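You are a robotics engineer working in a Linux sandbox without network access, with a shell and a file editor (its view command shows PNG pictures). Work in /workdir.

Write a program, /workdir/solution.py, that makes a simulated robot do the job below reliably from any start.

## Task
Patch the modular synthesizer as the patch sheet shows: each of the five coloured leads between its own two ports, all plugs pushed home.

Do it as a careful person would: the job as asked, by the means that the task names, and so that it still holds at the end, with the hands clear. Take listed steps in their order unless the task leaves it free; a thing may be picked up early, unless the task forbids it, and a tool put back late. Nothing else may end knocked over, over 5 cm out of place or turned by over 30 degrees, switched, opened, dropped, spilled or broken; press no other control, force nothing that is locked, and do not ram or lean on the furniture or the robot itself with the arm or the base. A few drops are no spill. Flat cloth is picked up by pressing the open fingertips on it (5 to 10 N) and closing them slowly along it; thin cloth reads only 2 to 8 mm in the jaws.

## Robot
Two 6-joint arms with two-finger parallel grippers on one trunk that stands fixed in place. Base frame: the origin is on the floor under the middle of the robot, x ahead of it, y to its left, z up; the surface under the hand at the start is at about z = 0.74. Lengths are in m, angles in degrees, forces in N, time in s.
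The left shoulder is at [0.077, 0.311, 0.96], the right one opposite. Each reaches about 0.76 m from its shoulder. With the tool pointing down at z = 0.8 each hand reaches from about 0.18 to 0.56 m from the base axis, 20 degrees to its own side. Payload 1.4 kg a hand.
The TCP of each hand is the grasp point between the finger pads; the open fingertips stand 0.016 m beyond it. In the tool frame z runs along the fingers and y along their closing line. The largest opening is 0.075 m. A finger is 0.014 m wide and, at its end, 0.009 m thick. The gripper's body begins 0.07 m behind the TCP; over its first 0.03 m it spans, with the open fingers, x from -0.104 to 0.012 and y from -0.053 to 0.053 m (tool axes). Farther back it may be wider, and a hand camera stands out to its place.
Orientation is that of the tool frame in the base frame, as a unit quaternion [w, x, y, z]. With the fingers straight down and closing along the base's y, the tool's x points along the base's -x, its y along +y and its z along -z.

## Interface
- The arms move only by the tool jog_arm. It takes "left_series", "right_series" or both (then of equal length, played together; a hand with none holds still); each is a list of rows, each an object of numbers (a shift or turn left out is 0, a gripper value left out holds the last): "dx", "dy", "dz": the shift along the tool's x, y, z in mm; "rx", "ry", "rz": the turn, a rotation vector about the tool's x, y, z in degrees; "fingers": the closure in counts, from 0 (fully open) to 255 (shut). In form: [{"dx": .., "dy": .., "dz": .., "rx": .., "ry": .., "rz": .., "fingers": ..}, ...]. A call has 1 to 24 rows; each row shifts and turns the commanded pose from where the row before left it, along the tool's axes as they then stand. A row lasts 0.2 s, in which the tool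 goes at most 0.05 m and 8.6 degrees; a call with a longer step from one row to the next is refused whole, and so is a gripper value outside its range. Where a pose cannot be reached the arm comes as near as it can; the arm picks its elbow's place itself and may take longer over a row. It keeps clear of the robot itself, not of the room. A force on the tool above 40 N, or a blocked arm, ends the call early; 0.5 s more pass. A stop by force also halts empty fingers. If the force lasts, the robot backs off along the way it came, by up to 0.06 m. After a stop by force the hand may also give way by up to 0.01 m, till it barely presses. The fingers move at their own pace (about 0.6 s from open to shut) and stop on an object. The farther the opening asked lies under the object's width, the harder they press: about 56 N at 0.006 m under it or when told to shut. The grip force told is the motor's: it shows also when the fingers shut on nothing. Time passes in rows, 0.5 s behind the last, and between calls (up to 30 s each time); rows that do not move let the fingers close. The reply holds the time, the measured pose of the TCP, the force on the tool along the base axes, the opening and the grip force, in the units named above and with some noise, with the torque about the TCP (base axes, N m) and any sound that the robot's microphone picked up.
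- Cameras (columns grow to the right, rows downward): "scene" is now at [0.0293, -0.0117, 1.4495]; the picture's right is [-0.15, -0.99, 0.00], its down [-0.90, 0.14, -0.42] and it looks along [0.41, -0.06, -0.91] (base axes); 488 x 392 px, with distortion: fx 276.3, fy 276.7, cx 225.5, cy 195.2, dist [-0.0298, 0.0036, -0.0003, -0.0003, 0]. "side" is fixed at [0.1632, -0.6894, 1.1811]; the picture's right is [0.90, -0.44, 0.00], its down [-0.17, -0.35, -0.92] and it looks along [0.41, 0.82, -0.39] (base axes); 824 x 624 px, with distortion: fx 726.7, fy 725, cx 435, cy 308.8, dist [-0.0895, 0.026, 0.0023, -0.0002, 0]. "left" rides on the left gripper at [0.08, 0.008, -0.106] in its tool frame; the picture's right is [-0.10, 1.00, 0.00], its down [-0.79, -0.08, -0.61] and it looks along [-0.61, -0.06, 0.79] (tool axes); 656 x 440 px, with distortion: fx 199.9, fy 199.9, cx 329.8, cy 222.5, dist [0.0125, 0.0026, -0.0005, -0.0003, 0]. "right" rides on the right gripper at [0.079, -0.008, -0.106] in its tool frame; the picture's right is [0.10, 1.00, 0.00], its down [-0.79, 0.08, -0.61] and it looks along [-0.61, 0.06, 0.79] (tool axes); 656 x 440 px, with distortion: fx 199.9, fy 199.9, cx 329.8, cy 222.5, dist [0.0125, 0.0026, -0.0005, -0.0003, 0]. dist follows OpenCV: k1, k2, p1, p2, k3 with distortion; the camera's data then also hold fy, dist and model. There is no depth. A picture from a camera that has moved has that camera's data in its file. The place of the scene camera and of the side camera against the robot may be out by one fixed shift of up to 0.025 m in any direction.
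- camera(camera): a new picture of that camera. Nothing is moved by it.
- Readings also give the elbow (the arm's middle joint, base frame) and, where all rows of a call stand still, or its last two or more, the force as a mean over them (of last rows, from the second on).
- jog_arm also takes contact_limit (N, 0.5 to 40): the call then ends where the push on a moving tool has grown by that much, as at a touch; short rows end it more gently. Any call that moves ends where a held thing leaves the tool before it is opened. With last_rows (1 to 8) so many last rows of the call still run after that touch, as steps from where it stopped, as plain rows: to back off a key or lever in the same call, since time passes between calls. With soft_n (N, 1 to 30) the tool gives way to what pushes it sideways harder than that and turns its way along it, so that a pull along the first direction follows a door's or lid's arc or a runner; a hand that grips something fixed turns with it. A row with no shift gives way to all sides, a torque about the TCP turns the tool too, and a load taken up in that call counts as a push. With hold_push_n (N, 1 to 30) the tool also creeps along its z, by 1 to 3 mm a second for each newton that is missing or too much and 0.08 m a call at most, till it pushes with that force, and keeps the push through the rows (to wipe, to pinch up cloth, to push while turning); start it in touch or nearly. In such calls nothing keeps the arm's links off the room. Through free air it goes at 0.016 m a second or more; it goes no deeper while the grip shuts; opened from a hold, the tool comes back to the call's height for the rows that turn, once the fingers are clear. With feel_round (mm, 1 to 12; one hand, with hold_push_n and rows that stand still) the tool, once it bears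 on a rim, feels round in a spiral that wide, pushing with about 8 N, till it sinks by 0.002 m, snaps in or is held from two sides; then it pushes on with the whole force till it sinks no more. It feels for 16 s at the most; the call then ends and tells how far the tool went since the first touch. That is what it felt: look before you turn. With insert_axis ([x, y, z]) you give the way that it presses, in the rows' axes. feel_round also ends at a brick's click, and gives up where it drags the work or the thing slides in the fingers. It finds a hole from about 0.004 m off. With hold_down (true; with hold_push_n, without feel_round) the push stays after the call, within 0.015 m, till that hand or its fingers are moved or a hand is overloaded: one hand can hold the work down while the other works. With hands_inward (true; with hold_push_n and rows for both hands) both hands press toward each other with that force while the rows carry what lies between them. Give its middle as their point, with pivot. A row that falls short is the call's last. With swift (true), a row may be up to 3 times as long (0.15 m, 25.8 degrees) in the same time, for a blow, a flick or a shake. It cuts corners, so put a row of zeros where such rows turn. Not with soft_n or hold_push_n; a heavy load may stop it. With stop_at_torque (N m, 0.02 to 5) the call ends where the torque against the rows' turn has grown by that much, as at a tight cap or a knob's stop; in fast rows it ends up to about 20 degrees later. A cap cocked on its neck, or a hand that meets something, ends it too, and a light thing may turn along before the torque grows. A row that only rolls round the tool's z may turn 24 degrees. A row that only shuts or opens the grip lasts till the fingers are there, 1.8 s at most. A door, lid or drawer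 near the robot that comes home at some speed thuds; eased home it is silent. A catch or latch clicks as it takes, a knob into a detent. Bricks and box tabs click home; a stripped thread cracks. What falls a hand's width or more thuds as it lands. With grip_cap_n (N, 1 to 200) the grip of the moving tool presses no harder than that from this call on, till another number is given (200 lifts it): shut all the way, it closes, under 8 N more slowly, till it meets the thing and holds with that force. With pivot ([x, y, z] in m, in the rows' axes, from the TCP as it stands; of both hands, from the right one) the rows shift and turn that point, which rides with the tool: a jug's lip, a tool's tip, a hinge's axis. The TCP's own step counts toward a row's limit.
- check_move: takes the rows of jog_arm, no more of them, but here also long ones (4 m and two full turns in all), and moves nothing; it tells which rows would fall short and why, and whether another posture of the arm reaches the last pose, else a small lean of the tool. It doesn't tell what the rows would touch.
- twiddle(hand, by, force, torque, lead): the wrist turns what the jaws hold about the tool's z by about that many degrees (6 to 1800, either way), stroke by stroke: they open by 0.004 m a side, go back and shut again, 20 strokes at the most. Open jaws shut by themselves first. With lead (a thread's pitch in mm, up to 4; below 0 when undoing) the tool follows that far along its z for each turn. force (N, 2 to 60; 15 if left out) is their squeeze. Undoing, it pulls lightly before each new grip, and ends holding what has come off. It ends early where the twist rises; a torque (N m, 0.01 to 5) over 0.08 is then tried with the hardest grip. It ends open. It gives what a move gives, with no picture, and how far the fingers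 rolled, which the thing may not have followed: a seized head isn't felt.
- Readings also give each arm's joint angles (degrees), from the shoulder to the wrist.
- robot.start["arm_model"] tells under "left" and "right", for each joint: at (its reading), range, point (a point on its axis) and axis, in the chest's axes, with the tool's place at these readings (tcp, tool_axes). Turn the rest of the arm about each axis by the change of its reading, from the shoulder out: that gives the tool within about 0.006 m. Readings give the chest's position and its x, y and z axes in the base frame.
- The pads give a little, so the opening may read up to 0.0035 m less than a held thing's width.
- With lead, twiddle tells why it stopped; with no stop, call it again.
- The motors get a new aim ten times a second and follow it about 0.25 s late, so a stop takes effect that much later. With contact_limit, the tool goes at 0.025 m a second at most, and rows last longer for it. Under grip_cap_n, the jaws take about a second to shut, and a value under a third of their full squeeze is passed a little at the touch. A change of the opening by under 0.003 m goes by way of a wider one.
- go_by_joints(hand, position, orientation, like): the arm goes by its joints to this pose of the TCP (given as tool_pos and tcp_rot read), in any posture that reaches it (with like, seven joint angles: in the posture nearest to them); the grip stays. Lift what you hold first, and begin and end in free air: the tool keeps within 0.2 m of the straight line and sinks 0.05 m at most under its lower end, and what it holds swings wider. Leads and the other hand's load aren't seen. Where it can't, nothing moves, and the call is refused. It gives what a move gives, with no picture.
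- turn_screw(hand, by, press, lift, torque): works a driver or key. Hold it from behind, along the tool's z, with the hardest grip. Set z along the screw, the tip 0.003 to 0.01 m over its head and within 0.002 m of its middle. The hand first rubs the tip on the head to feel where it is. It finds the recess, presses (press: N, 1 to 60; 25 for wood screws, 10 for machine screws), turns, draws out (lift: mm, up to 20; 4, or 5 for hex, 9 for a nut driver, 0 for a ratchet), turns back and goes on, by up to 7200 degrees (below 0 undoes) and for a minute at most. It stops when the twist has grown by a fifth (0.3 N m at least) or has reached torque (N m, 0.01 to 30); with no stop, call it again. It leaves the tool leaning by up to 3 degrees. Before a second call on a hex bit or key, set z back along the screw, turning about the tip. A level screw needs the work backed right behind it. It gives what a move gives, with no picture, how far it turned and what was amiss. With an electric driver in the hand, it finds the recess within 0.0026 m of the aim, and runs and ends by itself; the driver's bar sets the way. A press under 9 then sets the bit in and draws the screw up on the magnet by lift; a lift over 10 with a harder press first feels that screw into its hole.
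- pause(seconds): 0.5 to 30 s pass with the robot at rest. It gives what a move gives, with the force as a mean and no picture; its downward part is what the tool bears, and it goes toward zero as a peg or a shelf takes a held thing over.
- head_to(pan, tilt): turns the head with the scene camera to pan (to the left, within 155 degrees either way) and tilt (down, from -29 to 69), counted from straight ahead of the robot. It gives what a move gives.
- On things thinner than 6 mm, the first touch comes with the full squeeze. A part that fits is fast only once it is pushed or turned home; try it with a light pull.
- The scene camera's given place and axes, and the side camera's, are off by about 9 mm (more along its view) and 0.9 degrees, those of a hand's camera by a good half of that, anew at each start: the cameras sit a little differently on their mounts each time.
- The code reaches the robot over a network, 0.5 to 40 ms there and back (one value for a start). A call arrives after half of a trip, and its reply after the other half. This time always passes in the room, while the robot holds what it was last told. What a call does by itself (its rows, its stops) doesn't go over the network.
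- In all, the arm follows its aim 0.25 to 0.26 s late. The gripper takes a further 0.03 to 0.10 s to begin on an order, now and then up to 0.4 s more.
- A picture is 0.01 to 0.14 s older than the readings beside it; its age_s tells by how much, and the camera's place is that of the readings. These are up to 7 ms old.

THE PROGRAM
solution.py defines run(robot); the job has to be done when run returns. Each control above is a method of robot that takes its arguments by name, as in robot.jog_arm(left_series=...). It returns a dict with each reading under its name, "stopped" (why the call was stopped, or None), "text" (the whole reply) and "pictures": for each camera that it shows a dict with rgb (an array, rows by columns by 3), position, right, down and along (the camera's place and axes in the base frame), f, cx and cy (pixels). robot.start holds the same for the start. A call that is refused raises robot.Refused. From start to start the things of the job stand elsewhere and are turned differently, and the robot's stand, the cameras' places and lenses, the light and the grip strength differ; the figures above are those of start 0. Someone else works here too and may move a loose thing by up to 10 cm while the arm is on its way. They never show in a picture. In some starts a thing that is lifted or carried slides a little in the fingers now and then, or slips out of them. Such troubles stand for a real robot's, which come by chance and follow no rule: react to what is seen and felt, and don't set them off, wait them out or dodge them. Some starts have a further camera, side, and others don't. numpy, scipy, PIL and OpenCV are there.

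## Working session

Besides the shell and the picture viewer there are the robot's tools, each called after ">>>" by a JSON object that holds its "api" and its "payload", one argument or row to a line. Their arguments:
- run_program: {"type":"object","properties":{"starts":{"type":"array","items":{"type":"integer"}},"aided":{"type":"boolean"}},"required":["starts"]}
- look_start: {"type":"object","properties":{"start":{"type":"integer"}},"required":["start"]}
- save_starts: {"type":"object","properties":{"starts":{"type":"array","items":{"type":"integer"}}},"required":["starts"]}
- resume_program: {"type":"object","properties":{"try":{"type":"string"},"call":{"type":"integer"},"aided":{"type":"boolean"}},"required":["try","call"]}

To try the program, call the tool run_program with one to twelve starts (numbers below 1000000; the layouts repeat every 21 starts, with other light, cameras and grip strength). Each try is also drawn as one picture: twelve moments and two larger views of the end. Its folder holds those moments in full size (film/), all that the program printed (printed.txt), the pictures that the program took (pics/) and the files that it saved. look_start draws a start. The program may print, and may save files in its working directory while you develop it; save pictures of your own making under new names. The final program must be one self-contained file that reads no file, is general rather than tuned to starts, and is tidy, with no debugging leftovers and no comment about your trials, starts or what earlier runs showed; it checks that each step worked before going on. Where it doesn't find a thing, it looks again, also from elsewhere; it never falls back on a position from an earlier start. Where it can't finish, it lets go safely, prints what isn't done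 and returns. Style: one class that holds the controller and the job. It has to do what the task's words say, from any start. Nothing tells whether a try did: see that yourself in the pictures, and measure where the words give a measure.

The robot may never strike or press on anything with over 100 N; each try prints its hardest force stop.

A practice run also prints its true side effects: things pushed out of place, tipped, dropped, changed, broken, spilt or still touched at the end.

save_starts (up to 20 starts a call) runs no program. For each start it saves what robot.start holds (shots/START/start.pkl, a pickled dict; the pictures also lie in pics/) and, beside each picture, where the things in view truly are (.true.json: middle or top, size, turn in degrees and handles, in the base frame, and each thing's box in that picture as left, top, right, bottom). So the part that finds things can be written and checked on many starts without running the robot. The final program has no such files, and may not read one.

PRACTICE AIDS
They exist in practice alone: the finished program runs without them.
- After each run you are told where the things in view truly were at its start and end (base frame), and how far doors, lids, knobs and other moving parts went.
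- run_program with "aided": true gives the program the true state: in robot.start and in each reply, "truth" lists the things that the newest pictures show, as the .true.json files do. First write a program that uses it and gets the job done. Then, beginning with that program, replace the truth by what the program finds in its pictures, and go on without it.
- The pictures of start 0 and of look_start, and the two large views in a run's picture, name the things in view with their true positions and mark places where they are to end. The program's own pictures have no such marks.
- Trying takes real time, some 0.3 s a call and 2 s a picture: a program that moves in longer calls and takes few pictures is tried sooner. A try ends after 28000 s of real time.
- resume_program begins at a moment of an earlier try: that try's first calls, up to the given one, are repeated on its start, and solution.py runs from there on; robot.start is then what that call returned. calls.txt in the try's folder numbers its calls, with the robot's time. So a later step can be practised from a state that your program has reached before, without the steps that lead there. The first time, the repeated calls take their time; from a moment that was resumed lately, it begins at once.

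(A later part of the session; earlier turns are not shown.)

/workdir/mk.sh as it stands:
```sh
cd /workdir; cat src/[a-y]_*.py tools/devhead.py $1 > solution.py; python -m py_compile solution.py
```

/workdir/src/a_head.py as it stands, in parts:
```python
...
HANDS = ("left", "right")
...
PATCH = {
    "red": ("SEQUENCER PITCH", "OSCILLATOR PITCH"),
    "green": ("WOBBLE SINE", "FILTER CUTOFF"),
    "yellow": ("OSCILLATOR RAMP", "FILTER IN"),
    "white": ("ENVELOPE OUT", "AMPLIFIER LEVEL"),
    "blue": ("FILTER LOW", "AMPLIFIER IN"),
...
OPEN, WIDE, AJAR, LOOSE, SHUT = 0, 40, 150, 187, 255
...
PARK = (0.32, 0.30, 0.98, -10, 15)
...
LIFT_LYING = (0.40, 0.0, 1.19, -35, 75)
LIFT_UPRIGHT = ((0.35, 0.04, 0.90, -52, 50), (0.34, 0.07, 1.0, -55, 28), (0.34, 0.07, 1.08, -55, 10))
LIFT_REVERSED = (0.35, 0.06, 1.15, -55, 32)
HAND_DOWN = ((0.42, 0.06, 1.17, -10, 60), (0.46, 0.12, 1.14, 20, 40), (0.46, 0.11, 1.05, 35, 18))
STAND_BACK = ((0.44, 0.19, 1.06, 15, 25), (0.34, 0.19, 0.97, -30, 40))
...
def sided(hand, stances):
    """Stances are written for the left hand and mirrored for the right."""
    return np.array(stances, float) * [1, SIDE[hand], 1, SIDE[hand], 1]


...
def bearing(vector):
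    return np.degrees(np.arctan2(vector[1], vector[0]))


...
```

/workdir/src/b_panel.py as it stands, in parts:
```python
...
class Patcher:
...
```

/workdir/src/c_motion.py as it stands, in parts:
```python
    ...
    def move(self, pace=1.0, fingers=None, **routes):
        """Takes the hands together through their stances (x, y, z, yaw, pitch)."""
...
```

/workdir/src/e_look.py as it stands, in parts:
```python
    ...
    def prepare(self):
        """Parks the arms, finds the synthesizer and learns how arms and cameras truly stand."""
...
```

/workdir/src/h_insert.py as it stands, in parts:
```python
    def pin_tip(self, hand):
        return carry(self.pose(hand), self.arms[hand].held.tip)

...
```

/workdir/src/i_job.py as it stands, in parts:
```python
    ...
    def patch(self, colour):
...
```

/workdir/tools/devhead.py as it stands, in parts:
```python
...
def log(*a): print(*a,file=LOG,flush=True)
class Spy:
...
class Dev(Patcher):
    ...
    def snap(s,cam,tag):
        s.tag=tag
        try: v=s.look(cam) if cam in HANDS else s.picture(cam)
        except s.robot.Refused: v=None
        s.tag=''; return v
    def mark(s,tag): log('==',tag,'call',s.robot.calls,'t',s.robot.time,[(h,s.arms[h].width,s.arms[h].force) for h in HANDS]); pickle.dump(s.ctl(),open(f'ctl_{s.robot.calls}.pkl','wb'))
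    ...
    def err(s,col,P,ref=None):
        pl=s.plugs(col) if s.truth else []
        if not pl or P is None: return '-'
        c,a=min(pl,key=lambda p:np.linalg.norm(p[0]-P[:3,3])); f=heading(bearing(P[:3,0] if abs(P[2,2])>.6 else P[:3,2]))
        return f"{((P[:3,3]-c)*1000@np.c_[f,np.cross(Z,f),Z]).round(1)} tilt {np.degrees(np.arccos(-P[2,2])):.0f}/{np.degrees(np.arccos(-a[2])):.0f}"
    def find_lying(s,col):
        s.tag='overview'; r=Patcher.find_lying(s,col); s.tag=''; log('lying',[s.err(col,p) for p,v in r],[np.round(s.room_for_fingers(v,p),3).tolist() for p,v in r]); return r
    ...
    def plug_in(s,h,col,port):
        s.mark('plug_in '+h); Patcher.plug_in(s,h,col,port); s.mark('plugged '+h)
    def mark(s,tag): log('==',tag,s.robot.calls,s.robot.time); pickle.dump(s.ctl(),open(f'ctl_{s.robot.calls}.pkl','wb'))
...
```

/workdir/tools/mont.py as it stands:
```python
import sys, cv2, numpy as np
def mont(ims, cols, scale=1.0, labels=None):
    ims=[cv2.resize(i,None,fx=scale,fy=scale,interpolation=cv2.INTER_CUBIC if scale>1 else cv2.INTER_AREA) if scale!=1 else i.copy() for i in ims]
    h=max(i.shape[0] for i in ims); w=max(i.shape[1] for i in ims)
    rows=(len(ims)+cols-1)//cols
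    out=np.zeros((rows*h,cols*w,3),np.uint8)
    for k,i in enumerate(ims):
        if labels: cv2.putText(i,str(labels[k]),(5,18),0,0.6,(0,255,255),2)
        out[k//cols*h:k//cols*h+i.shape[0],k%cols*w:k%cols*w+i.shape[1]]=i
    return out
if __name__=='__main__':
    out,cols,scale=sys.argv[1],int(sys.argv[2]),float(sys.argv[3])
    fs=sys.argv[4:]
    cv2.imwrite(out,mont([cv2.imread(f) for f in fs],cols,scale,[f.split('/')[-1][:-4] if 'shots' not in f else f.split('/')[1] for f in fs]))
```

```bash
cd /workdir; cat src/e_look.py src/f_plug.py
```

```text
    def picture(self, camera):
        view = make_view(self.robot.camera(camera=camera)["pictures"][camera])
        view.table = self.table.get(camera)
        return view

    def place_view(self, hand, view, reach=0.012):
        """Gives a hand's view its true pose, learning from the panel where that shows well."""
        view.pose = self.pose(hand) @ self.mount(hand)
        view.marks = self.register(view, reach) if view.pose[2, 3] > PANEL_Z + 0.028 else None
        if view.marks:
            known = self.state.copy(), self.doubt.copy()
            view.surprise = self.learn_from_panel(hand, view, view.marks)
            if view.surprise > 40:
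                (self.state, self.doubt), view.marks = known, None
            view.pose = self.pose(hand) @ self.mount(hand)
        return view

    def look(self, hand):
        return self.place_view(hand, self.picture(hand))

    def watch_synth(self, hand):
        """A look that has to show the panel; if that isn't where it was, the head seeks it anew."""
        view = self.look(hand)
        if not view.marks:
            pose, quality = self.find_synth(self.picture("scene"))
            self.forget_synth(self.head_error @ pose if quality > 0.3 else self.synth)
            if not self.place_view(hand, view, 0.025).marks:
                raise Setback("the panel is not where it was")
        return view

    def prepare(self):
        """Parks the arms, finds the synthesizer and learns how arms and cameras truly stand."""
        for hand, arm in self.arms.items():
            self.go_by_joints(hand, tool_pose(sided(hand, PARK)))
            arm.stance = stance_of(arm.command)
        self.robot.head_to(pan=0, tilt=58)
        seen = self.find_synth(self.picture("scene"))[0]
        self.forget_synth(seen)
        views = {hand: [make_view(self.robot.start["pictures"][hand])] for hand in HANDS}
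        for stance in SURVEY:
            self.move(**{hand: sided(hand, stance) for hand in HANDS})
            for hand in HANDS:
                views[hand].append(self.place_view(hand, self.picture(hand), 0.025))
        self.head_error = self.synth @ np.linalg.inv(seen)
        for hand in HANDS:
            self.table[hand] = self.table_colour(views[hand][1])
            self.learn_from_fingertips(hand, views[hand][0], self.find_fingertips(views[hand]))

    def seek_plugs(self, view, colour, middles, axes, lying=False):
        """The best separate matches, as (score, middle, axis), among these middles and axes."""
        gy, gx = np.gradient(blur(edge_colours(view), 0.6), axis=(0, 1))
        field = np.dstack([(gx * gx - gy * gy).sum(2), 2 * (gx * gy).sum(2)])
        field = blur(field / ((gx * gx + gy * gy).sum(2, keepdims=True) + 0.02 ** 2), 0.6)
        dye = tint(view, colour, lying)
        middles = middles[sample(dye, project(view, middles[:, None] + np.outer([0, 0.008], axes.mean(0)))).max(1) > 0.4]
        inner = np.array([-11, -5, 3, 9, -21, -29, -36, 19, 33])[:, None] / 1000
        shares = np.array([1, 1, 1, 1, 0.5, 0.5, 0.5, -0.5, -0.5]) / 5.5

        def edges_at(pixels, normals):
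            nx, ny = normals[..., 0], normals[..., 1]
            return (sample(field, pixels) * np.stack([nx * nx - ny * ny, 2 * nx * ny], -1)).sum(-1)
        found = []
        for axis in axes if len(middles) else ():
            fill = sample(dye, project(view, middles[:, None] + inner * axis)) @ shares
            likely = np.nonzero(fill > min(0.3, 0.6 * fill.max()))[0]
            if len(likely):
                scores = edges_at(*outline(view, middles[likely], axis[None])) @ OUTLINE_SHARES * (0.5 + 0.5 * fill[likely])
                top = np.argsort(-scores)[:200]
                pixels, normals = outline(view, middles[likely[top]], axis[None], BARE)
                stray = edges_at(pixels, normals).clip(0) + lying * sample(dye, pixels)
                found += zip(scores[top] - 0.3 * stray.mean(axis=1), middles[likely[top]], [axis] * len(top))
        best = []
        while found and len(best) < 5:
            best.append(max(found, key=lambda match: match[0]))
            apart = np.cross([match[1] - best[-1][1] for match in found], unit(best[-1][1] - view.pose[:3, 3]))
            found = list(compress(found, np.linalg.norm(apart, axis=1) > 0.011))
        return best

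    def trace_edges(self, view, colours, dye, plug, reach):
        """The edge nearest to each point of a plug's outline: place, direction and trust."""
        pixels, normals = outline(view, plug[:3, 3], plug[:3, 2])
        steps = np.arange(-6, 6.1, 0.5)
        lines = pixels[:, None] + steps[:, None] * normals[:, None]
        along = (normals[:, ::-1] * (1, -1) * np.where(OUTLINE[:, 2:3], 0.5, 1.5))[:, None]
        profiles = sum(sample(colours, lines + k * along) for k in (-1, 0, 1)) / 3
        slopes = np.linalg.norm(np.gradient(profiles, 0.5, axis=1), axis=2)
        dyed = np.where(OUTLINE[:, 4:], 0.15 + 0.85 * sample(dye, lines - 1.5 * normals[:, None]), 0.7)
        merits = np.sqrt(slopes) * np.exp(-0.5 * (steps / reach) ** 2) * dyed
        merits[(slopes < np.roll(slopes, 1, 1)) | (slopes < np.roll(slopes, -1, 1)) | (abs(steps) > 5.6)] = 0
        rows, at = np.arange(len(pixels)), merits.argmax(1).clip(1, len(steps) - 2)
        a, b, c = (slopes[rows, at + k] for k in (-1, 0, 1))
        shift = steps[at] + 0.25 * (a - c) / np.minimum(a - 2 * b + c, -1e-9)
        trust = b / (b + 0.03) * dyed[rows, at] * (merits[rows, at] > 0) * sample(view.clear, pixels)
        return pixels + shift.clip(-6, 6)[:, None] * normals, normals, trust

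    def fit_plug(self, views, colour, guess, spread, lying=False):
        """Fits a plug's outline in these views; gives its pose and each view's share of agreeing edges.

        The spread tells how far the guess may be off: along its own x, y and z, and about its x and y.
        """
        images = [(edge_colours(view), tint(view, colour, lying)) for view in views]
        spread, x = np.r_[spread, 1e-9], np.zeros(6 + len(views))

        def posed(x):
            return guess @ nudge(np.eye(4), x[:6] * spread)

        def gaps(x):
            plug = posed(x)
            return np.array([((outline(view, plug[:3, 3], plug[:3, 2])[0] - places) * normals).sum(1) + 0.25 * swell
                             for view, swell, (places, normals, _) in zip(views, x[6:], edges)])
        for reach, slack in ((3, 2), (2, 1.2), (1.5, 0.8), (1, 0.6), (1, 0.6)):
            edges = [self.trace_edges(view, *image, posed(x), reach) for view, image in zip(views, images)]
            trust = np.array([edge[2] for edge in edges])
            slopes = np.stack([(gaps(x + 0.01 * d) - gaps(x)).ravel() * 100 for d in np.eye(len(x))], axis=1)
            for _ in range(3):
                now = gaps(x)
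                agree = trust / (1 + (now / slack) ** 2) ** 2
                weighted = slopes.T * agree.ravel() / 0.3 ** 2
                x -= np.linalg.solve(weighted @ slopes + np.eye(len(x)), weighted @ now.ravel() + x)
        self.debug = (edges, agree)
        return posed(x), agree @ OUTLINE_SHARES

    def refind_plug(self, views, colour, guess, reach, spread, lying=False):
        """Like fit_plug, but first seeks in the first view, as far as reach along the guess's y and z."""
        steps = np.arange(-reach, reach, 0.0005 if reach < 0.01 else 0.001)
        middles = carry(guess, grid(steps, steps, 0.0).reshape(-1, 3)[:, ::-1])
        axes = np.array([guess[:3, :3] @ turn(X, angle) @ Z for angle in (-8, -4, 0, 4, 8)])
        for _, middle, axis in self.seek_plugs(views[0], colour, middles, axes, lying)[:1]:
            return self.fit_plug(views, colour, plug_pose(middle, axis, guess[:3, 0]), spread, lying)
        return guess, np.zeros(len(views))

    def seek_hanging(self, view, colour, guess):
        sight = heading(bearing(guess - view.pose[:3, 3]))
        sheet = grid(np.arange(-0.03, 0.03, 0.0012), np.arange(-0.055, 0.055, 0.0012), 0.0).reshape(-1, 3)
        sheet = carry(plug_pose(guess, -Z, sight), sheet[:, ::-1])
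        axes = np.array([turn(sight, angle) @ -Z for angle in range(-12, 13, 6)])
        return self.seek_plugs(view, colour, np.vstack([sheet + depth * sight for depth in (-0.03, 0.03)]), axes)

    def find_hanging(self, views, colour, guess):
        """A hanging plug on which two views agree, with its share of agreeing edges."""
        eyes = np.array([view.pose[:3, 3] for view in views])
        best = (None, 0)
        for first, second in product(*[view.matches for view in views]):
            rays = np.array([first[1], second[1]]) - eyes
            ends = eyes + rays * np.linalg.lstsq(rays.T * (1, -1), eyes[1] - eyes[0], rcond=None)[0][:, None]
            if np.linalg.norm(ends[0] - ends[1]) < 0.005 and np.linalg.norm((ends[0] - guess) / (0.07, 0.07, 0.035)) < 1:
                start = plug_pose(ends.mean(axis=0), unit(first[2] + second[2] + Z), X)
                plug, shares = self.fit_plug(views, colour, start, [0.004] * 3 + [0.1] * 2)
                if plug[2, 3] > PANEL_Z + 0.022:
                    best = max(best, (plug, shares.mean()), key=lambda fit: fit[1])
        return best

    def hide_fingers(self, view, hand):
        """Marks the part of a view that a hand's nearer finger covers."""
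        side = np.sign(carry(np.linalg.inv(self.pose(hand)), view.pose[:3, 3])[1])
        corners = carry(self.pose(hand), [(x, side * y, z) for x, z in FINGER for y in (0.005, 0.012)])
        cv2.fillConvexPoly(view.clear, cv2.convexHull(project(view, corners).round().astype(np.int32)), 0)

    def table_colour(self, view):
        spots = sample(view.rgb, project(view, grid(np.arange(0.3, 0.45, 0.01), np.arange(-0.2, 0.2, 0.01), TABLE_Z)))
        spots = spots.reshape(-1, 3)
        shade = spots.mean(axis=1)
        return np.median(spots[shade > 0.6 * np.percentile(shade, 80)], axis=0)
```

```bash
cd /workdir; cat src/g_fetch.py src/h_insert.py src/i_job.py
```

```text
    def find_lying(self, view, colour):
        """The plugs of a lead that this view shows lying flat on the table."""
        eye = view.pose[:3, 3]
        spots = grid(np.arange(0.16, 0.64, 0.0015), np.arange(-0.48, 0.48, 0.0015), TABLE_Z + PLUG_RADIUS).reshape(-1, 3)
        spots = spots[np.linalg.norm(spots - eye, axis=1) < 0.44]
        over_panel = spots + (eye - spots) * (PANEL_Z - spots[:, 2:]) / (eye[2] - spots[:, 2:])
        spots = spots[(self.off_synth(spots) > 0) & (self.off_synth(over_panel) > 0)]
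        axes = np.array([heading(angle) for angle in range(0, 360, 10)])
        fits = [self.fit_plug([view], colour, plug_pose(middle, axis), [0.0005, 0.002, 0.002, 0.1, 0.01], lying=True)
                for score, middle, axis in self.seek_plugs(view, colour, spots, axes, lying=True) if score > 0.2]
        return [(plug, share) for plug, (share,) in fits if share > 0.42]

    def room_for_fingers(self, view, plug, yaw):
        """How much is in the way of fingers that come down beside a plug, and where each has most room."""
        along, across = np.arange(-0.05, 0.08, 0.001), np.arange(-0.08, 0.0801, 0.001)
        points = carry(frame(plug[:3, 3], turn(Z, yaw)), grid(along, across, 0.0))
        light = np.log(sample(view.rgb, project(view, points)) / view.table + 0.1).astype(np.float32)

        def differs(light, least):
            shade = light.mean(axis=2)
            return (np.linalg.norm(light - shade[..., None], axis=2) > least) | (shade > 1.3 * least) | (shade < -5 * least)
        ground = cv2.medianBlur((128 + 50 * light).clip(0, 255).astype(np.uint8), 51) / 50 - 128 / 50
        taken = differs(light - ground, 0.1)[abs(along + 0.004) < 0.011]
        off_synth = self.off_synth(points)
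        bulky = (differs(light, 0.25) & (off_synth > 0.025)).astype(np.uint8)
        bulky = cv2.morphologyEx(bulky, cv2.MORPH_OPEN, np.ones((19, 19)))
        cost, gaps = 0, []
        for side in (1, -1):
            choices = []
            for gap in np.arange(0.008, 0.0181, 0.001):
                beyond = side * across - gap
                finger = (abs(beyond - 0.004) < 0.0065) & (side * across > 0.0075)
                choices.append((taken[:, finger].mean() + 10 * abs(gap - 0.013)
                                + 3 * (off_synth[np.ix_(along < 0.025, abs(beyond - 0.01) < 0.01)] < 0).mean(), gap))
            cost, gaps = cost + min(choices)[0], gaps + [min(choices)[1]]
        return cost + 2 * bulky[:, abs(across) < 0.065].mean(), gaps

    def ways_to_pick(self, view, plug):
        """The ways in which the hands can come down on a lying plug, as (cost, hand, turned round, pitch)."""
        for turned in (0, 180):
            yaw = bearing(turn(Z, turned) @ plug[:3, 2])
            if abs(yaw) < 100:
                cost = (self.room_for_fingers(view, plug, yaw)[0] + turned / 600
                        + 0.4 * sum(np.linalg.norm(plug[:3, 3] - spot) < 0.015 for spot in self.missed))
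                for hand, pitch in product(HANDS, (20, 32, 8)):
                    if all(self.reaches(hand, [*plug[:2, 3], z, yaw, pitch]) for z in (TABLE_Z, 0.85)):
                        yield cost + abs(pitch - 20) / 50 - 0.3 * SIDE[hand] * plug[1, 3], hand, turned, pitch

    def choose_plug(self, colour):
        """Looks over the table until it finds a plug of this lead that is easy to get at."""
        choices = []
        for stance in OVERVIEWS:
            self.move(fingers=OPEN, **{hand: sided(hand, stance) for hand in HANDS})
            for hand in HANDS:
                view = self.watch_synth(hand) if stance == OVERVIEWS[0] else self.look(hand)
                choices += [(cost + 2 * max(0.6 - share, 0), *way, plug) for plug, share in self.find_lying(view, colour)
                            for cost, *way in self.ways_to_pick(view, plug)]
            if any(choice[0] < 0.6 for choice in choices):
                break
        if not choices:
            raise Setback(f"no {colour} plug is to be seen within reach")
        return min(choices, key=lambda choice: choice[0])[1:]

    def pick_up(self, colour):
        """Takes one plug of a lead from the table, from above."""
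        hand, turned, pitch, plug = self.choose_plug(colour)
        self.missed.append(plug[:3, 3])
        yaw = bearing(turn(Z, turned) @ plug[:3, 2])
        over = (plug[:3, 3] - 0.01 * heading(yaw))[:2]
        self.move(**{OTHER[hand]: sided(OTHER[hand], PARK)})
        self.move(fingers=AJAR, **{hand: [[*over, 0.92, yaw, pitch], [*over, 0.85, yaw, pitch]]})
        view = self.look(hand)
        plug, (share,) = self.refind_plug([view], colour, plug, 0.012, [0.0007, 0.002, 0.002, 0.1, 0.01], lying=True)
        if share < 0.38:
            raise Setback(f"the {colour} plug is no longer where it lay")
        yaw = bearing(turn(Z, turned) @ plug[:3, 2])
        left, right = self.room_for_fingers(view, plug, yaw)[1]
        spot = plug[:3, 3] - 0.004 * heading(yaw) + (left - right) / 2 * heading(yaw + 90)
        self.move(pace=0.6, fingers=round(SHUT * (1 - (left + right) / 0.075)), **{hand: [*spot + 0.03 * Z, yaw, pitch]})
        self.settle(hand)
        self.move(pace=0.06, **{hand: [*spot + 0.002 * Z, yaw, pitch]})
        if self.pose(hand)[2, 3] > plug[2, 3] + 0.019:
            raise Setback(f"something lies under the fingers beside the {colour} plug")
        self.grasp(hand, plug)

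    def hang_up(self, hand):
        """Lifts a held plug so that the lead's other plug dangles before the robot; tells about where."""
        arm, side = self.arms[hand], SIDE[hand]
        x, y, z, yaw, pitch = arm.stance
        if arm.held.slant < 0:
            route = [[x - 0.02, y, 1.0, yaw / 2, 50], [0.40, y, 1.17, -20 * side, 75], sided(hand, LIFT_LYING)]
            place = (0.367, 0.009 * side, 0.852)
        elif arm.held.slant > 85:
            route = [[x - 0.02, y, 1.0, yaw / 2, 35], [0.38, y, 1.14, -20 * side, 40], sided(hand, LIFT_REVERSED)]
            place = (0.38, 0.015 * side, 0.835)
        else:
            route = list(sided(hand, LIFT_UPRIGHT)[1:])
            place = (0.422, -0.02 * side, 0.83)
        route = [[x, y, max(z, 0.9 if pitch > 45 else 0.82), yaw, pitch]] + [s for s in route[:-1] if s[2] > z] + route[-1:]
        self.move(pace=0.6, **{hand: route})
        return np.array(place)

    def take_hanging(self, hand, colour):
        """Grasps the dangling plug from the side, so that it stands upright in the leaning hand."""
        side, guess = SIDE[hand], self.hang_up(OTHER[hand])
        yaw, views = -52 * side, []
        self.wait(2)
        for before, above, turned, pitch in GLANCES * 2:
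            self.move(fingers=WIDE, **{hand: [*guess - before * heading(turned * side) + above * Z, turned * side, pitch]})
            views.append(self.look(hand))
            views[-1].matches = self.seek_hanging(views[-1], colour, guess)
            plug, share = self.find_hanging(views[-2:], colour, guess) if len(views) > 1 else (None, 0)
            if share < 0.33:
                continue
            middle = plug[:3, 3]
            plug = plug_pose(middle, plug[:3, 2], heading(yaw))
            pitch = self.slant_for(hand, colour) - np.degrees(np.arcsin(-plug[:3, 2] @ heading(yaw))).clip(-4, 4)
            back = self.around(middle - 0.06 * heading(yaw), yaw, pitch)
            self.move(pace=0.7, **{hand: [back, self.around(middle, yaw, pitch)]})
            near, (share,) = self.refind_plug([self.look(hand)], colour, plug, 0.008, [0.0015, 0.002, 0.002, 0.03, 0.01])
            if share > 0.3 and np.linalg.norm(near[:3, 3] - middle) < 0.003 + 0.0007 * len(views):
                self.arms[hand].stance = self.around(near[:3, 3], yaw, pitch)
                self.settle(hand)
                return self.grasp(hand, near)
            self.move(**{hand: back})
        self.put_down(OTHER[hand])
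        raise Setback(f"the dangling {colour} plug was not found at rest")

    def around(self, middle, yaw, pitch):
        """The stance in which the fingers stand round an upright plug."""
        return np.r_[middle - 0.0095 * (heading(yaw) - Z), yaw, pitch]

    def slant_for(self, hand, colour):
        """The lean at which a hand is to hold its plug; a far port needs more of it."""
        hole = self.hole(PATCH[colour][HANDS.index(hand)])
        for slant in range(SLANT, SLANT + 10, 2):
            if self.reaches(hand, self.around(hole + 0.01 * Z, PANEL_YAW * SIDE[hand], slant - 2)):
                break
        return slant

    def spread(self):
        """Brings both hands down side by side, keeping the cable taut and so out of the fingers."""
        lower, upper = sorted(HANDS, key=lambda hand: self.arms[hand].stance[2])
        if self.arms[upper].stance[2] > 1.0:
            self.move(pace=0.6, **{upper: sided(upper, SPREAD_HOLDER), lower: sided(lower, SPREAD_TAKER)})
        self.move(pace=0.6, **{hand: sided(hand, INSPECT) for hand in HANDS})

    def let_dangle(self, hand):
        """Gives up a grip that won't do for plugging in, while the other hand keeps the lead."""
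        if self.arms[hand].held.slant < 0:
            self.move(pace=0.6, **{hand: sided(hand, HAND_DOWN), OTHER[hand]: sided(OTHER[hand], LIFT_UPRIGHT)})
            self.release(hand, WIDE)
            self.move(**{hand: sided(hand, STAND_BACK)})
            self.wait(8)
        else:
            self.spread()
            self.release(hand, WIDE)
            self.draw_back(hand)

    def put_down(self, hand):
        """Lays the lead that a hand holds on the table."""
        if not self.arms[OTHER[hand]].held:
            self.move(**{OTHER[hand]: sided(OTHER[hand], PARK)})
        self.move(pace=0.5, **{hand: sided(hand, PUT_DOWN)})
        self.release(hand)
        self.move(**{hand: self.arms[hand].stance + (-0.02, 0, 0.12, 0, 0)})

    def inspect(self, colour):
        """Measures how both plugs sit in the fingers, each seen from its own hand and from the other."""
        self.spread()
        views = {hand: self.watch_synth(hand) for hand in HANDS}
        for hand in HANDS:
            own, other = views[hand], views[OTHER[hand]]
            own.pose, own.clear[:] = self.pose(hand) @ self.mount(hand), 1
            self.hide_fingers(other, hand)
            self.measure_held(hand, colour, [own, other], 0.1)

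    def measure_held(self, hand, colour, views, tilt):
        """Fits a held plug near its last place in the fingers, or farther off if that fits clearly better."""
        arm = self.arms[hand]
        guess = self.pose(hand) @ arm.held.pose
        plug, shares = self.fit_plug(views, colour, guess, [0.001, 0.001, 0.001, 0.02, 0.2 * tilt])
        slid, better = self.refind_plug(views, colour, guess, 0.009, [0.03 * tilt + 0.0005, 0.002, 0.002, 0.05, tilt])
        if better.mean() > max(shares.mean() + 0.04, 0.28):
            plug, shares = slid, better
        if shares[0] > 0.2:
            arm.held = held_as(np.linalg.inv(self.pose(hand)) @ plug)

    def pin_tip(self, hand):
        return carry(self.pose(hand), self.arms[hand].held.tip)

    def upright(self, hand, point, yaw):
        """The stance in which the held plug stands upright with its tip at this point."""
        held = self.arms[hand].held
        stance = np.r_[np.zeros(3), yaw, held.slant]
        stance[:3] = point - carry(tool_pose(stance), held.tip)
        return stance

    def bear(self, hand, points, yaw, forces):
        """Leads the pin's tip through these points, bending the soft arm so that it exerts these forces."""
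        arm = self.arms[hand]
        last, path = arm.joints, []
        for point, force in zip(*np.broadcast_arrays(np.atleast_2d(points), forces)):
            arm.stance = self.upright(hand, point, yaw)
            joints = self.motor_angles(hand, tool_pose(arm.stance))
            pose, slopes = self.forward(hand, joints)
            torques = slopes.T @ np.r_[force, np.cross(pose[:3, :3] @ arm.held.tip, force)]
            lead = 0.9 * FRICTION_LAG * np.tanh((joints - last) / 0.001)
            path.append(self.forward(hand, joints + lead + torques / JOINT_STIFFNESS)[0])
            last = joints
        return self.play({hand: path})

    def press(self, hand, yaw, force):
        """Bears down on the pin where it is; tells whether the arm kept that force."""
        return self.bear(hand, self.pin_tip(hand), yaw, -force * Z)

    def find_hole(self, hand, hole, yaw):
        """Sets the pin down lightly and rubs it round in growing circles until it can be pushed in."""
        heights = [0.02, 0.014, 0.009, 0.006, 0.003, 0.0015, 0, -0.0005, -0.001]
        self.bear(hand, hole + np.outer(heights, Z), yaw, np.outer([0] * 7 + [0.5, 1], -LIGHT_PUSH * Z))
        for radius in (0, 0.002, 0.0035, 0.005, 0.0065, 0.008):
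            if radius:
                angles = np.arange(0, 400, 30) + 25000 * radius
                self.bear(hand, [hole - 0.001 * Z + radius * heading(angle) for angle in angles], yaw,
                          [LIGHT_PUSH * (0.25 * heading(angle + 90) - Z) for angle in angles])
            self.press(hand, yaw, 8)
            if self.pin_tip(hand)[2] < PANEL_Z - 0.004:
                return True
        self.press(hand, yaw, 0)
        return False

    def push_home(self, hand, yaw):
        """Presses harder step by step until the plug snaps in, then eases off."""
        for force in (11, 13, 15, 17, 19, 21):
            if "snap" in self.sounds or not self.press(hand, yaw, force):
                break
        self.press(hand, yaw, 4)
        self.press(hand, yaw, 0)
        return "snap" in self.sounds

    def pull_out(self, hand, port):
        """Draws a held plug straight up out of its port."""
        yaw = PANEL_YAW * SIDE[hand]
        for force in (3, 7, 11, 14, 17, 20, 23):
            self.press(hand, yaw, -force)
            if self.pin_tip(hand)[2] > PANEL_Z:
                self.standing.pop(port, None)
                self.home.discard(port)
                return self.move(pace=0.5, **{hand: self.upright(hand, self.hole(port) + 0.07 * Z, yaw)})
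        self.press(hand, yaw, 0)
        self.release(hand)
        raise Setback(f"the plug in {port} is stuck")

    def grasp_standing(self, hand, colour, port):
        """Shuts fingers that stand about a plug in its port."""
        yaw, middle = PANEL_YAW * SIDE[hand], np.r_[self.hole(port)[:2], self.standing[port]]
        self.move(pace=0.5, **{hand: self.around(middle, yaw, self.slant_for(hand, colour))})
        self.settle(hand, 0.001)
        self.grasp(hand, plug_pose(middle, -Z, heading(yaw)))

    def take_standing(self, hand, colour, port):
        """Goes to a plug that stands in its port and takes hold of it."""
        yaw, middle = PANEL_YAW * SIDE[hand], np.r_[self.hole(port)[:2], self.standing[port]]
        near = self.around(middle - 0.035 * heading(yaw), yaw, self.slant_for(hand, colour))
        self.make_way(OTHER[hand], port)
        self.move(fingers=AJAR, **{hand: near + (-0.03, 0, 0.07, 0, 0)})
        self.watch_synth(hand)
        self.move(pace=0.6, **{hand: near + (0, 0, 0.005, 0, 0)})
        try:
            self.grasp_standing(hand, colour, port)
        except Setback:
            del self.standing[port]
            self.home.discard(port)
            raise

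    def beside(self, hand, port):
        """Where a hand keeps its end of the lead while the other hand works at a port."""
        return self.upright(hand, self.hole(port) + (-0.02, 0.2 * SIDE[hand], 0.07), -50 * SIDE[hand])

    def make_way(self, hand, port):
        if self.arms[hand].held:
            self.move(pace=0.6, **{hand: self.beside(hand, port)})

    def plug_in(self, hand, colour, port):
        """Brings a held plug over its port, looking on the way down, and feels it into the hole."""
        yaw, other = PANEL_YAW * SIDE[hand], OTHER[hand]
        for height in (0.07, 0.03, 0.03, 0.03):
            hole = self.hole(port)
            route = {hand: self.upright(hand, hole + height * Z, yaw)}
            if self.arms[other].held:
                route[other] = self.beside(other, port)
            self.move(pace=0.6, **route)
            self.measure_held(hand, colour, [self.watch_synth(hand)], 0.01)
            if not self.arms[hand].held.fits or np.linalg.norm(self.hole(port) - hole) > 0.01:
                raise Setback(f"the {colour} plug or the panel has shifted")
            self.sounds.clear()
            if height < 0.05 and self.find_hole(hand, self.hole(port), yaw):
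                return self.seat(hand, colour, port)
        self.arms[hand].held.fits = False
        raise Setback(f"the {colour} plug did not find {port}")

    def seat(self, hand, colour, port):
        """Pushes a plug home; one that sticks is let right itself in its port and is taken anew."""
        for attempt in range(3):
            self.standing[port] = self.pin_tip(hand)[2] + PIN_TIP
            if attempt:
                self.release(hand, LOOSE)
                self.grasp_standing(hand, colour, port)
            if self.push_home(hand, PANEL_YAW * SIDE[hand]):
                self.standing[port] = PANEL_Z + RIM
                self.home.add(port)
                self.release(hand)
                return self.draw_back(hand)
        self.pull_out(hand, port)
        self.arms[hand].held.fits = False
        raise Setback(f"the {colour} plug did not go home in {port}")

    def draw_back(self, hand):
        """Takes the open fingers away from a standing plug, level at first."""
        stance = self.arms[hand].stance
        away = np.r_[-heading(stance[3]), 0, 0]
        self.move(pace=0.6, **{hand: [stance + 0.05 * away + (0, 0, 0.005, 0, 0), stance + 0.12 * away + (0, 0, 0.04, 0, 0)]})

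    def advance(self, colour):
        """Does the next thing that a lead needs, as things stand."""
        ports, holders = dict(zip(HANDS, PATCH[colour])), self.holders()
        plugged = [hand for hand in HANDS if ports[hand] in self.standing]
        loose = [hand for hand in plugged if ports[hand] not in self.home]
        poor = [hand for hand in holders if not self.arms[hand].held.fits]
        if loose:
            if loose[0] not in holders:
                self.take_standing(loose[0], colour, ports[loose[0]])
            self.sounds.clear()
            self.seat(loose[0], colour, ports[loose[0]])
        elif plugged and (poor or not holders):
            self.take_standing(plugged[0], colour, ports[plugged[0]])
            self.pull_out(plugged[0], ports[plugged[0]])
        elif not holders:
            self.pick_up(colour)
        elif len(holders) + len(plugged) == 1:
            self.take_hanging(OTHER[holders[0]], colour)
        elif poor:
            self.let_dangle(min(poor, key=lambda hand: self.arms[hand].held.slant))
        else:
            if not plugged:
                self.inspect(colour)
            if all(self.arms[hand].held.fits for hand in holders):
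                self.plug_in(holders[0], colour, ports[holders[0]])

    def stand_clear(self, colour):
        """After a setback, takes the hands off the table and the panel."""
        for (hand, arm), port in zip(self.arms.items(), PATCH[colour]):
            arm.stance = stance_of(self.pose(hand))
            if not arm.held:
                self.release(hand)
                if arm.stance[4] > 45:
                    self.draw_back(hand)
            elif port in self.standing:
                continue
            self.move(pace=0.5, **{hand: [*arm.stance[:2], max(arm.stance[2], 0.89), *arm.stance[3:]]})
            self.go_by_joints(hand, arm.command)

    def patch(self, colour):
        troubled = False
        for _ in range(20):
            if self.home.issuperset(PATCH[colour]):
                break
            try:
                if troubled:
                    self.stand_clear(colour)
                self.advance(colour)
                troubled = False
            except Setback as setback:
                print(f"Trying again: {setback}.")
                troubled = True
```

```bash
cd /workdir; cat tools/devhead.py; echo ------; cat tools/off.py; echo -----; cat e11.py; ls tools runs | head -150; nproc; free -g
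```

```text
import pickle
np.set_printoptions(precision=4,suppress=True,linewidth=200)
LOG=open('log.txt','w')
def log(*a): print(*a,file=LOG,flush=True)
class Spy:
    def __init__(s,robot): s.r=robot; s.start=robot.start; s.Refused=robot.Refused; s.calls=0; s.time=0; s.most=2; s.cut=130
    def __getattr__(s,n):
        f=getattr(s.r,n)
        def g(**k):
            r=f(**k); s.calls+=1; s.last=r; s.time=r.get('time',s.time)
            if r.get('stopped'):
                log('  STOP',s.calls,r['stopped'][:150]); s.stops=s.__dict__.get('stops',0)+1
                if s.stops>=s.most: raise SystemError('stops')
            if n!='camera':
              for l in r['text'].split('\n'):
                if l and not l.startswith(('time','left_','right_','chest','head ','stops so','truth','stopped in')) and 'joints allow' not in l: log('  >',s.calls,l[:s.cut])
            return r
        return g
class Dev(Patcher):
    n=0; tag=''; truth=None; synth_true=None
    def picture(s,cam):
        v=Patcher.picture(s,cam); r=s.robot.last; P=dict(r['pictures'][cam]); s.truth=P['truth']=r.get('truth')
        for t in s.truth or []:
            if t['name']=='modular synthesizer': s.synth_true=frame([*t['centre'][:2],PANEL_Z],turn(Z,t['yaw']+90))
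        s.name=f"{s.n:03d}_{cam}_{s.tag or s.robot.calls}"; s.n+=1; P['synth_true']=s.synth_true; P['call']=s.robot.calls; s.P=P
        cv2.imwrite(s.name+'.png',P['rgb'][...,::-1]); s.dump(); return v
    def dump(s):
        P={k:v for k,v in s.P.items() if k!='rgb'}; P['ctl']=s.ctl(); pickle.dump(P,open(s.name+'.pkl','wb'))
    def ctl(s): return {k:v for k,v in s.__dict__.items() if k not in('robot','texture','P','truth')}
    def place_view(s,h,v,*a):
        T0=np.linalg.inv(s.synth)@s.pose(h); v=Patcher.place_view(s,h,v,*a); t=twist_between(T0,np.linalg.inv(s.synth)@s.pose(h))
        log('  look',s.name,len(v.marks.points) if v.marks else None,round(float(getattr(v,'surprise',-1)),1),(t[:3]*1000).round(1)); s.dump(); return v
    def plugs(s,col):
        M=s.synth@np.linalg.inv(s.synth_true) if s.synth_true is not None else np.eye(4); out=[]
        for t in s.truth:
            if t['name']==col+' plug':
                a=np.radians(t['tilt']); out.append((carry(M,t['centre']),M[:3,:3]@(heading(t['yaw']+90)*np.sin(a)-Z*np.cos(a))))
        return out
    def snap(s,cam,tag):
        s.tag=tag
        try: v=s.look(cam) if cam in HANDS else s.picture(cam)
        except s.robot.Refused: v=None
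        s.tag=''; return v
    def mark(s,tag): log('==',tag,'call',s.robot.calls,'t',s.robot.time,[(h,s.arms[h].width,s.arms[h].force) for h in HANDS]); pickle.dump(s.ctl(),open(f'ctl_{s.robot.calls}.pkl','wb'))
    def settle(s,h,*a):
        e=lambda: ((s.pose(h)[:3,3]-s.arms[h].stance[:3])*1000).round(1); a0=e(); c=s.robot.calls; Patcher.settle(s,h,*a); log('  settle',h,a0,'->',e(),s.robot.calls-c)
    def err(s,col,P,ref=None):
        pl=s.plugs(col) if s.truth else []
        if not pl or P is None: return '-'
        c,a=min(pl,key=lambda p:np.linalg.norm(p[0]-P[:3,3])); f=heading(bearing(P[:3,0] if abs(P[2,2])>.6 else P[:3,2]))
        return f"{((P[:3,3]-c)*1000@np.c_[f,np.cross(Z,f),Z]).round(1)} tilt {np.degrees(np.arccos(-P[2,2])):.0f}/{np.degrees(np.arccos(-a[2])):.0f}"
    def find_lying(s,col):
        s.tag='overview'; r=Patcher.find_lying(s,col); s.tag=''; log('lying',[s.err(col,p) for p,v in r],[np.round(s.room_for_fingers(v,p),3).tolist() for p,v in r]); return r
    def refind_plug(s,views,col,guess,*a,**k):
        P,q=Patcher.refind_plug(s,views,col,guess,*a,**k); log('refind',s.name,q.round(2),'moved',round(1000*np.linalg.norm(P[:3,3]-guess[:3,3]),1),'err',s.err(col,P)); return P,q
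    def find_hanging(s,views,col,guess):
        P,q=Patcher.find_hanging(s,views,col,guess); log('hanging',s.name,round(float(q),2),None if P is None else ((P[:3,3]-guess)*1000).round(),'err',s.err(col,P)); return P,q
    def grasp(s,h,P):
        Patcher.grasp(s,h,P); a=s.arms[h]; log('grasp',h,a.width,(a.held.pose[:3,3]*1000).round(1),round(a.held.slant,1)); s.mark('grasp')
    def measure_held(s,h,*a):
        Patcher.measure_held(s,h,*a); a=s.arms[h]; log('held',h,(a.held.pose[:3,3]*1000).round(1),round(a.held.slant,1))
    def press(s,h,yaw,F):
        r=Patcher.press(s,h,yaw,F); log('  press',F,((s.pin_tip(h)-s.hole)*1000@turn(Z,yaw)).round(1)); return r
    def find_hole(s,h,hole,yaw):
        s.hole=hole; c=s.robot.calls; r=Patcher.find_hole(s,h,hole,yaw); log('hole',h,r,(s.robot.calls-c)//2); return r
    def plug_in(s,h,col,port):
        s.mark('plug_in '+h); Patcher.plug_in(s,h,col,port); s.mark('plugged '+h)
    def mark(s,tag): log('==',tag,s.robot.calls,s.robot.time); pickle.dump(s.ctl(),open(f'ctl_{s.robot.calls}.pkl','wb'))
def resume(robot,path):
    s=Dev.__new__(Dev); s.__dict__.update(pickle.load(open('/workdir/runs/'+path,'rb'))); s.robot=Spy(robot); s.texture=draw_panel(); s.n=100
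    s.robot.calls=int(path.split('_')[-1][:-4]); return s
------
import sys,glob,pickle,json,time,numpy as np,cv2
sys.path.insert(0,'/workdir/tools')
from mont import mont
np.set_printoptions(precision=4,suppress=True,linewidth=200)
exec(''.join(open(f).read() for f in sorted(glob.glob('/workdir/src/[a-y]_*.py'))))
TEX=draw_panel()
def loadv(name):
    P=pickle.load(open(name+'.pkl','rb')); P['rgb']=cv2.imread(name+'.png')[...,::-1].copy(); v=make_view(P); v.P=P; return v
def bare():
    s=Patcher.__new__(Patcher); s.texture=TEX; return s
def show(rgb,g=0.7): return np.ascontiguousarray((255*rgb.clip(0,1)**g).astype(np.uint8)[...,::-1])
def fmt(t): return f"{(t[:3]*1000).round(1)} {np.degrees(t[3:]).round(2)}"
class Rb: pass
def fresh(start):
    r=Rb(); r.start=pickle.load(open(f'/workdir/shots/{start}/start.pkl','rb')); return Patcher(r)
def runviews(d,*pats):
    """views of a run (lazily) with poses from the stored controller state"""
    for f in sorted(glob.glob(d+'/[0-9]*.pkl')):
        if pats and not any(p in f.split('/')[-1] for p in pats): continue
        v=loadv(f[:-4]); v.name=f.split('/')[-1][:-4]; v.cam=v.name.split('_')[1]; s=bare(); s.__dict__.update(v.P['ctl']); v.s=s; v.run=d.split('start')[-1]
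        if v.cam in HANDS: v.pose=s.pose(v.cam)@s.mount(v.cam); v.marks=None; v.table=s.table.get(v.cam)
        yield v
def truth(v,col):
    st=v.P['synth_true']; M=v.s.synth@np.linalg.inv(st) if st is not None else np.eye(4)
    return [(carry(M,t['centre']),M[:3,:3]@heading(t['yaw']+90),t['tilt']) for t in v.P['truth'] or [] if t['name']==col+' plug']
def crop(v,plug,agree=None,edges=None,r=36,z=4):
    px,n=outline(v,plug[:3,3],plug[:3,2]); c=np.round(project(v,plug[:3,3])).astype(int)
    im=cv2.copyMakeBorder(show(v.rgb),200,200,200,200,0)[c[1]+200-r-12:c[1]+200+r+12,c[0]+200-r:c[0]+200+r]
    if im.shape[:2]!=(2*r+24,2*r): return np.zeros(((2*r+24)*z,2*r*z,3),np.uint8)
    im=cv2.resize(im,None,fx=z,fy=z,interpolation=cv2.INTER_CUBIC)
    for k,p in enumerate(px):
        q=((p-c+(r,r+12)+.5)*z-.5).round().astype(int); cv2.circle(im,tuple(map(int,q)),1,(0,255,0) if agree is None or agree[k]>.25 else (255,0,255),-1)
    return im[::-1,::-1].copy()
-----
def run(robot):
    print(robot.start['text'][:900]); s=resume(robot,'030_start38/ctl_13.pkl'); s.take_readings(robot.start); s.snap('right','a'); s.snap('side','a'); s.wait(1); print(s.arms['right'].width)
runs:
003_start1
004_start1
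005_start1
006_start1
007_start1
008_start1
009_start1
010_start1
011_start1
012_start1
013_start1
014_start1
015_start1
016_start1
017_start13
017_start14
018_start1
019_start0
019_start1
020_start1
021_start1
022_start0
022_start1
022_start2
022_start3
022_start4
022_start8
023_start3
024_start0
024_start1
024_start2
024_start3
024_start4
025_start1
026_start1
027_start1
028_start1
029_start13
029_start5
029_start6
029_start7
029_start8
029_start9
030_start21
030_start22
030_start23
030_start24
030_start29
030_start31
030_start32
030_start33
030_start35
030_start36
030_start37
030_start38
031_start32
032_start38

tools:
arm.py
cam.py
dev.py
dev2.py
devhead.py
kin.py
mont.py
off.py
pan0.py
z3.py
zoom.py
2
               total        used        free      shared  buff/cache   available
Mem:               3           0           3           0           0           3
Swap:              0           0           0
```

View /workdir/start0/pics/000_side.png

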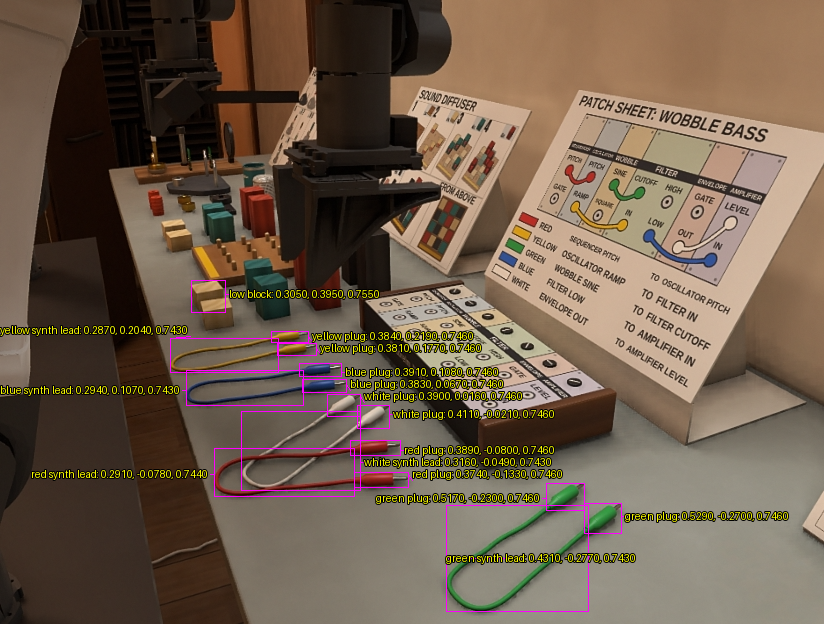

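```bash
cd /workdir; cat e10.py; ls runs/029_start5 | head -50; cat tools/mont.py
```

```text
class Data(Dev):
    def true_plugs(s,col): return [plug_pose(c,a,Z if abs(a[2])<.6 else X) for c,a in s.plugs(col)]
    def find_lying(s,col):
        for k,stance in enumerate(OVERVIEWS):
            s.move(fingers=OPEN, **{hand: sided(hand, stance) for hand in HANDS})
            vs=[s.snap(h,f'over{k}') for h in HANDS]
            if k==0: v0=vs; pl=s.true_plugs(col) or s.pl
        return [(p,v0[int(p[1,3]<0)]) for p in pl]
    def take_hanging(s,hand,col,guess):
        side=SIDE[hand]; yaw=-52*side; s.hangs=s.__dict__.get('hangs',0)+1
        for k,(b,p,d,u) in enumerate(((-80,40,.08,.085),(-80,55,.06,.045),(-30,55,.06,.045),(-35,40,.08,.085),(-52,60,.07,.0095))):
            st=[*guess-d*heading(b*side)+u*Z,b*side,p]
            s.move(fingers=WIDE,**{hand:st})
            if k==0: s.wait(2)
            s.snap(hand,f'hang{s.hangs}{k}'); c=min(s.plugs(col),key=lambda p:p[0][2]); log('true',k,((c[0]-guess)*1000).round(),round(np.degrees(np.arccos(-c[1][2]))))
        plug=plug_pose(c[0],-Z,heading(yaw))
        s.move(pace=.7,**{hand:[s.around(c[0]-.06*heading(yaw),yaw,60),s.around(c[0],yaw,60)]})
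        s.snap(hand,f'round{s.hangs}'); c=min(s.plugs(col),key=lambda p:p[0][2]); plug=plug_pose(c[0],-Z,heading(yaw))
        s.arms[hand].stance=s.around(c[0],yaw,60); s.settle(hand); s.grasp(hand,plug)
def run(robot):
    import traceback
    try:
        s=Data(Spy(robot)); s.prepare(); s.mark('prepared'); s.snap('scene','all'); s.pl=s.true_plugs('white')
        s.pick_up('white'); s.bring_upright('white'); s.tag='inspect'; s.inspect('white')
    except Exception: log(traceback.format_exc()[-400:])
000_scene_4.pkl
000_scene_4.png
001_left_6.pkl
001_left_6.png
002_right_7.pkl
002_right_7.png
003_left_9.pkl
003_left_9.png
004_right_10.pkl
004_right_10.png
005_left_12.pkl
005_left_12.png
006_right_13.pkl
006_right_13.png
007_scene_all.pkl
007_scene_all.png
008_left_overview.pkl
008_left_overview.png
009_right_overview.pkl
009_right_overview.png
010_right_20.pkl
010_right_20.png
011_left_30.pkl
011_left_30.png
012_left_32.pkl
012_left_32.png
013_left_34.pkl
013_left_34.png
014_right_43.pkl
014_right_43.png
015_right_45.pkl
015_right_45.png
016_right_48.pkl
016_right_48.png
017_right_50.pkl
017_right_50.png
018_right_52.pkl
018_right_52.png
019_left_57.pkl
019_left_57.png
020_right_58.pkl
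020_right_58.png
021_left_60.pkl
021_left_60.png
022_side_open.pkl
022_side_open.png
023_side_back.pkl
023_side_back.png
024_right_72.pkl
024_right_72.png
import sys, cv2, numpy as np
def mont(ims, cols, scale=1.0, labels=None):
    ims=[cv2.resize(i,None,fx=scale,fy=scale,interpolation=cv2.INTER_CUBIC if scale>1 else cv2.INTER_AREA) if scale!=1 else i.copy() for i in ims]
    h=max(i.shape[0] for i in ims); w=max(i.shape[1] for i in ims)
    rows=(len(ims)+cols-1)//cols
    out=np.zeros((rows*h,cols*w,3),np.uint8)
    for k,i in enumerate(ims):
        if labels: cv2.putText(i,str(labels[k]),(5,18),0,0.6,(0,255,255),2)
        out[k//cols*h:k//cols*h+i.shape[0],k%cols*w:k%cols*w+i.shape[1]]=i
    return out
if __name__=='__main__':
    out,cols,scale=sys.argv[1],int(sys.argv[2]),float(sys.argv[3])
    fs=sys.argv[4:]
    cv2.imwrite(out,mont([cv2.imread(f) for f in fs],cols,scale,[f.split('/')[-1][:-4] if 'shots' not in f else f.split('/')[1] for f in fs]))
```

```bash
cd /workdir; python - <<'E'
import re
p='src/a_head.py'; s=open(p).read()
s=s.replace("(0.34, 0.07, 1.08, -55, 10))","(0.34, 0.07, 1.08, -55, 16))")
s=s.replace("LIFT_REVERSED = (0.35, 0.06, 1.15, -55, 32)","LIFT_REVERSED = (0.35, 0.06, 1.15, -55, 34)")
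s=s.replace("(0.46, 0.12, 1.14, 20, 40), (0.46, 0.11, 1.05, 35, 18))","(0.46, 0.12, 1.14, 20, 43), (0.46, 0.11, 1.05, 35, 24))")
open(p,'w').write(s)
p='src/f_plug.py'; s=open(p).read()
s=s.replace("        self.debug = (edges, agree)\n","")
open(p,'w').write(s)
p='tools/devhead.py'; s=open(p).read()
a=s.index("    def find_lying"); b=s.index("    def refind_plug")
s=s[:a]+'''    def find_lying(s,v,col):
        r=Patcher.find_lying(s,v,col); log('lying',s.name,[(s.err(col,p),round(float(q),2)) for p,q in r]); return r
    def choose_plug(s,col):
        r=Patcher.choose_plug(s,col); log('chosen',r[:3],(r[3][:2,3]*1000).round(),round(bearing(r[3][:3,2]))); return r
    def advance(s,col):
        s.mark('advance '+col)
        try: Patcher.advance(s,col)
        except Setback as e:
            log('SETBACK',s.robot.calls,e); s.snap('side','setback'); s.snap('scene','setback'); s.setbacks=s.__dict__.get('setbacks',0)+1
            if s.setbacks>=s.most_setbacks: raise SystemError('setbacks')
            raise
    most_setbacks=4
'''+s[b:]
s=s.replace("((s.pin_tip(h)-s.hole)*1000","((s.pin_tip(h)-s.aim)*1000").replace("s.hole=hole;","s.aim=hole;")
s=s.replace("s.mark('plug_in '+h); Patcher.plug_in(s,h,col,port); s.mark('plugged '+h)","Patcher.plug_in(s,h,col,port); log('plugged',col,h)")
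s=s.replace("; s.mark('grasp')","")
s=s.replace("    n=0; tag=''","    aim=np.zeros(3); n=0; tag=''")
s=re.sub(r"    def mark\(s,tag\): log\('==',tag,'call'.*\n","",s)
open(p,'w').write(s)
E
cat > e12.py <<'E'
def run(robot):
    import traceback
    try:
        s=Dev(Spy(robot)); s.robot.most=4; s.prepare(); s.snap('scene','all')
        for col in PATCH:
            s.patch(col); s.snap('side','done'+col); s.snap('scene','done'+col)
            if not s.home.issuperset(PATCH[col]): break
        s.mark('end')
        for k,st in enumerate(((0.36,0.10,0.93,-10,45),(0.40,0.12,0.99,-10,20),(0.38,0.10,0.88,-20,65))):
            s.move(fingers=OPEN,**{h:sided(h,st) for h in HANDS})
            for h in HANDS: s.snap(h,f'end{k}')
        s.move(**{h:sided(h,PARK) for h in HANDS})
    except Exception: log(traceback.format_exc()[-600:])
    print(len(s.home),s.robot.time)
E
sh mk.sh e12.py
```

```text
(no output)
```

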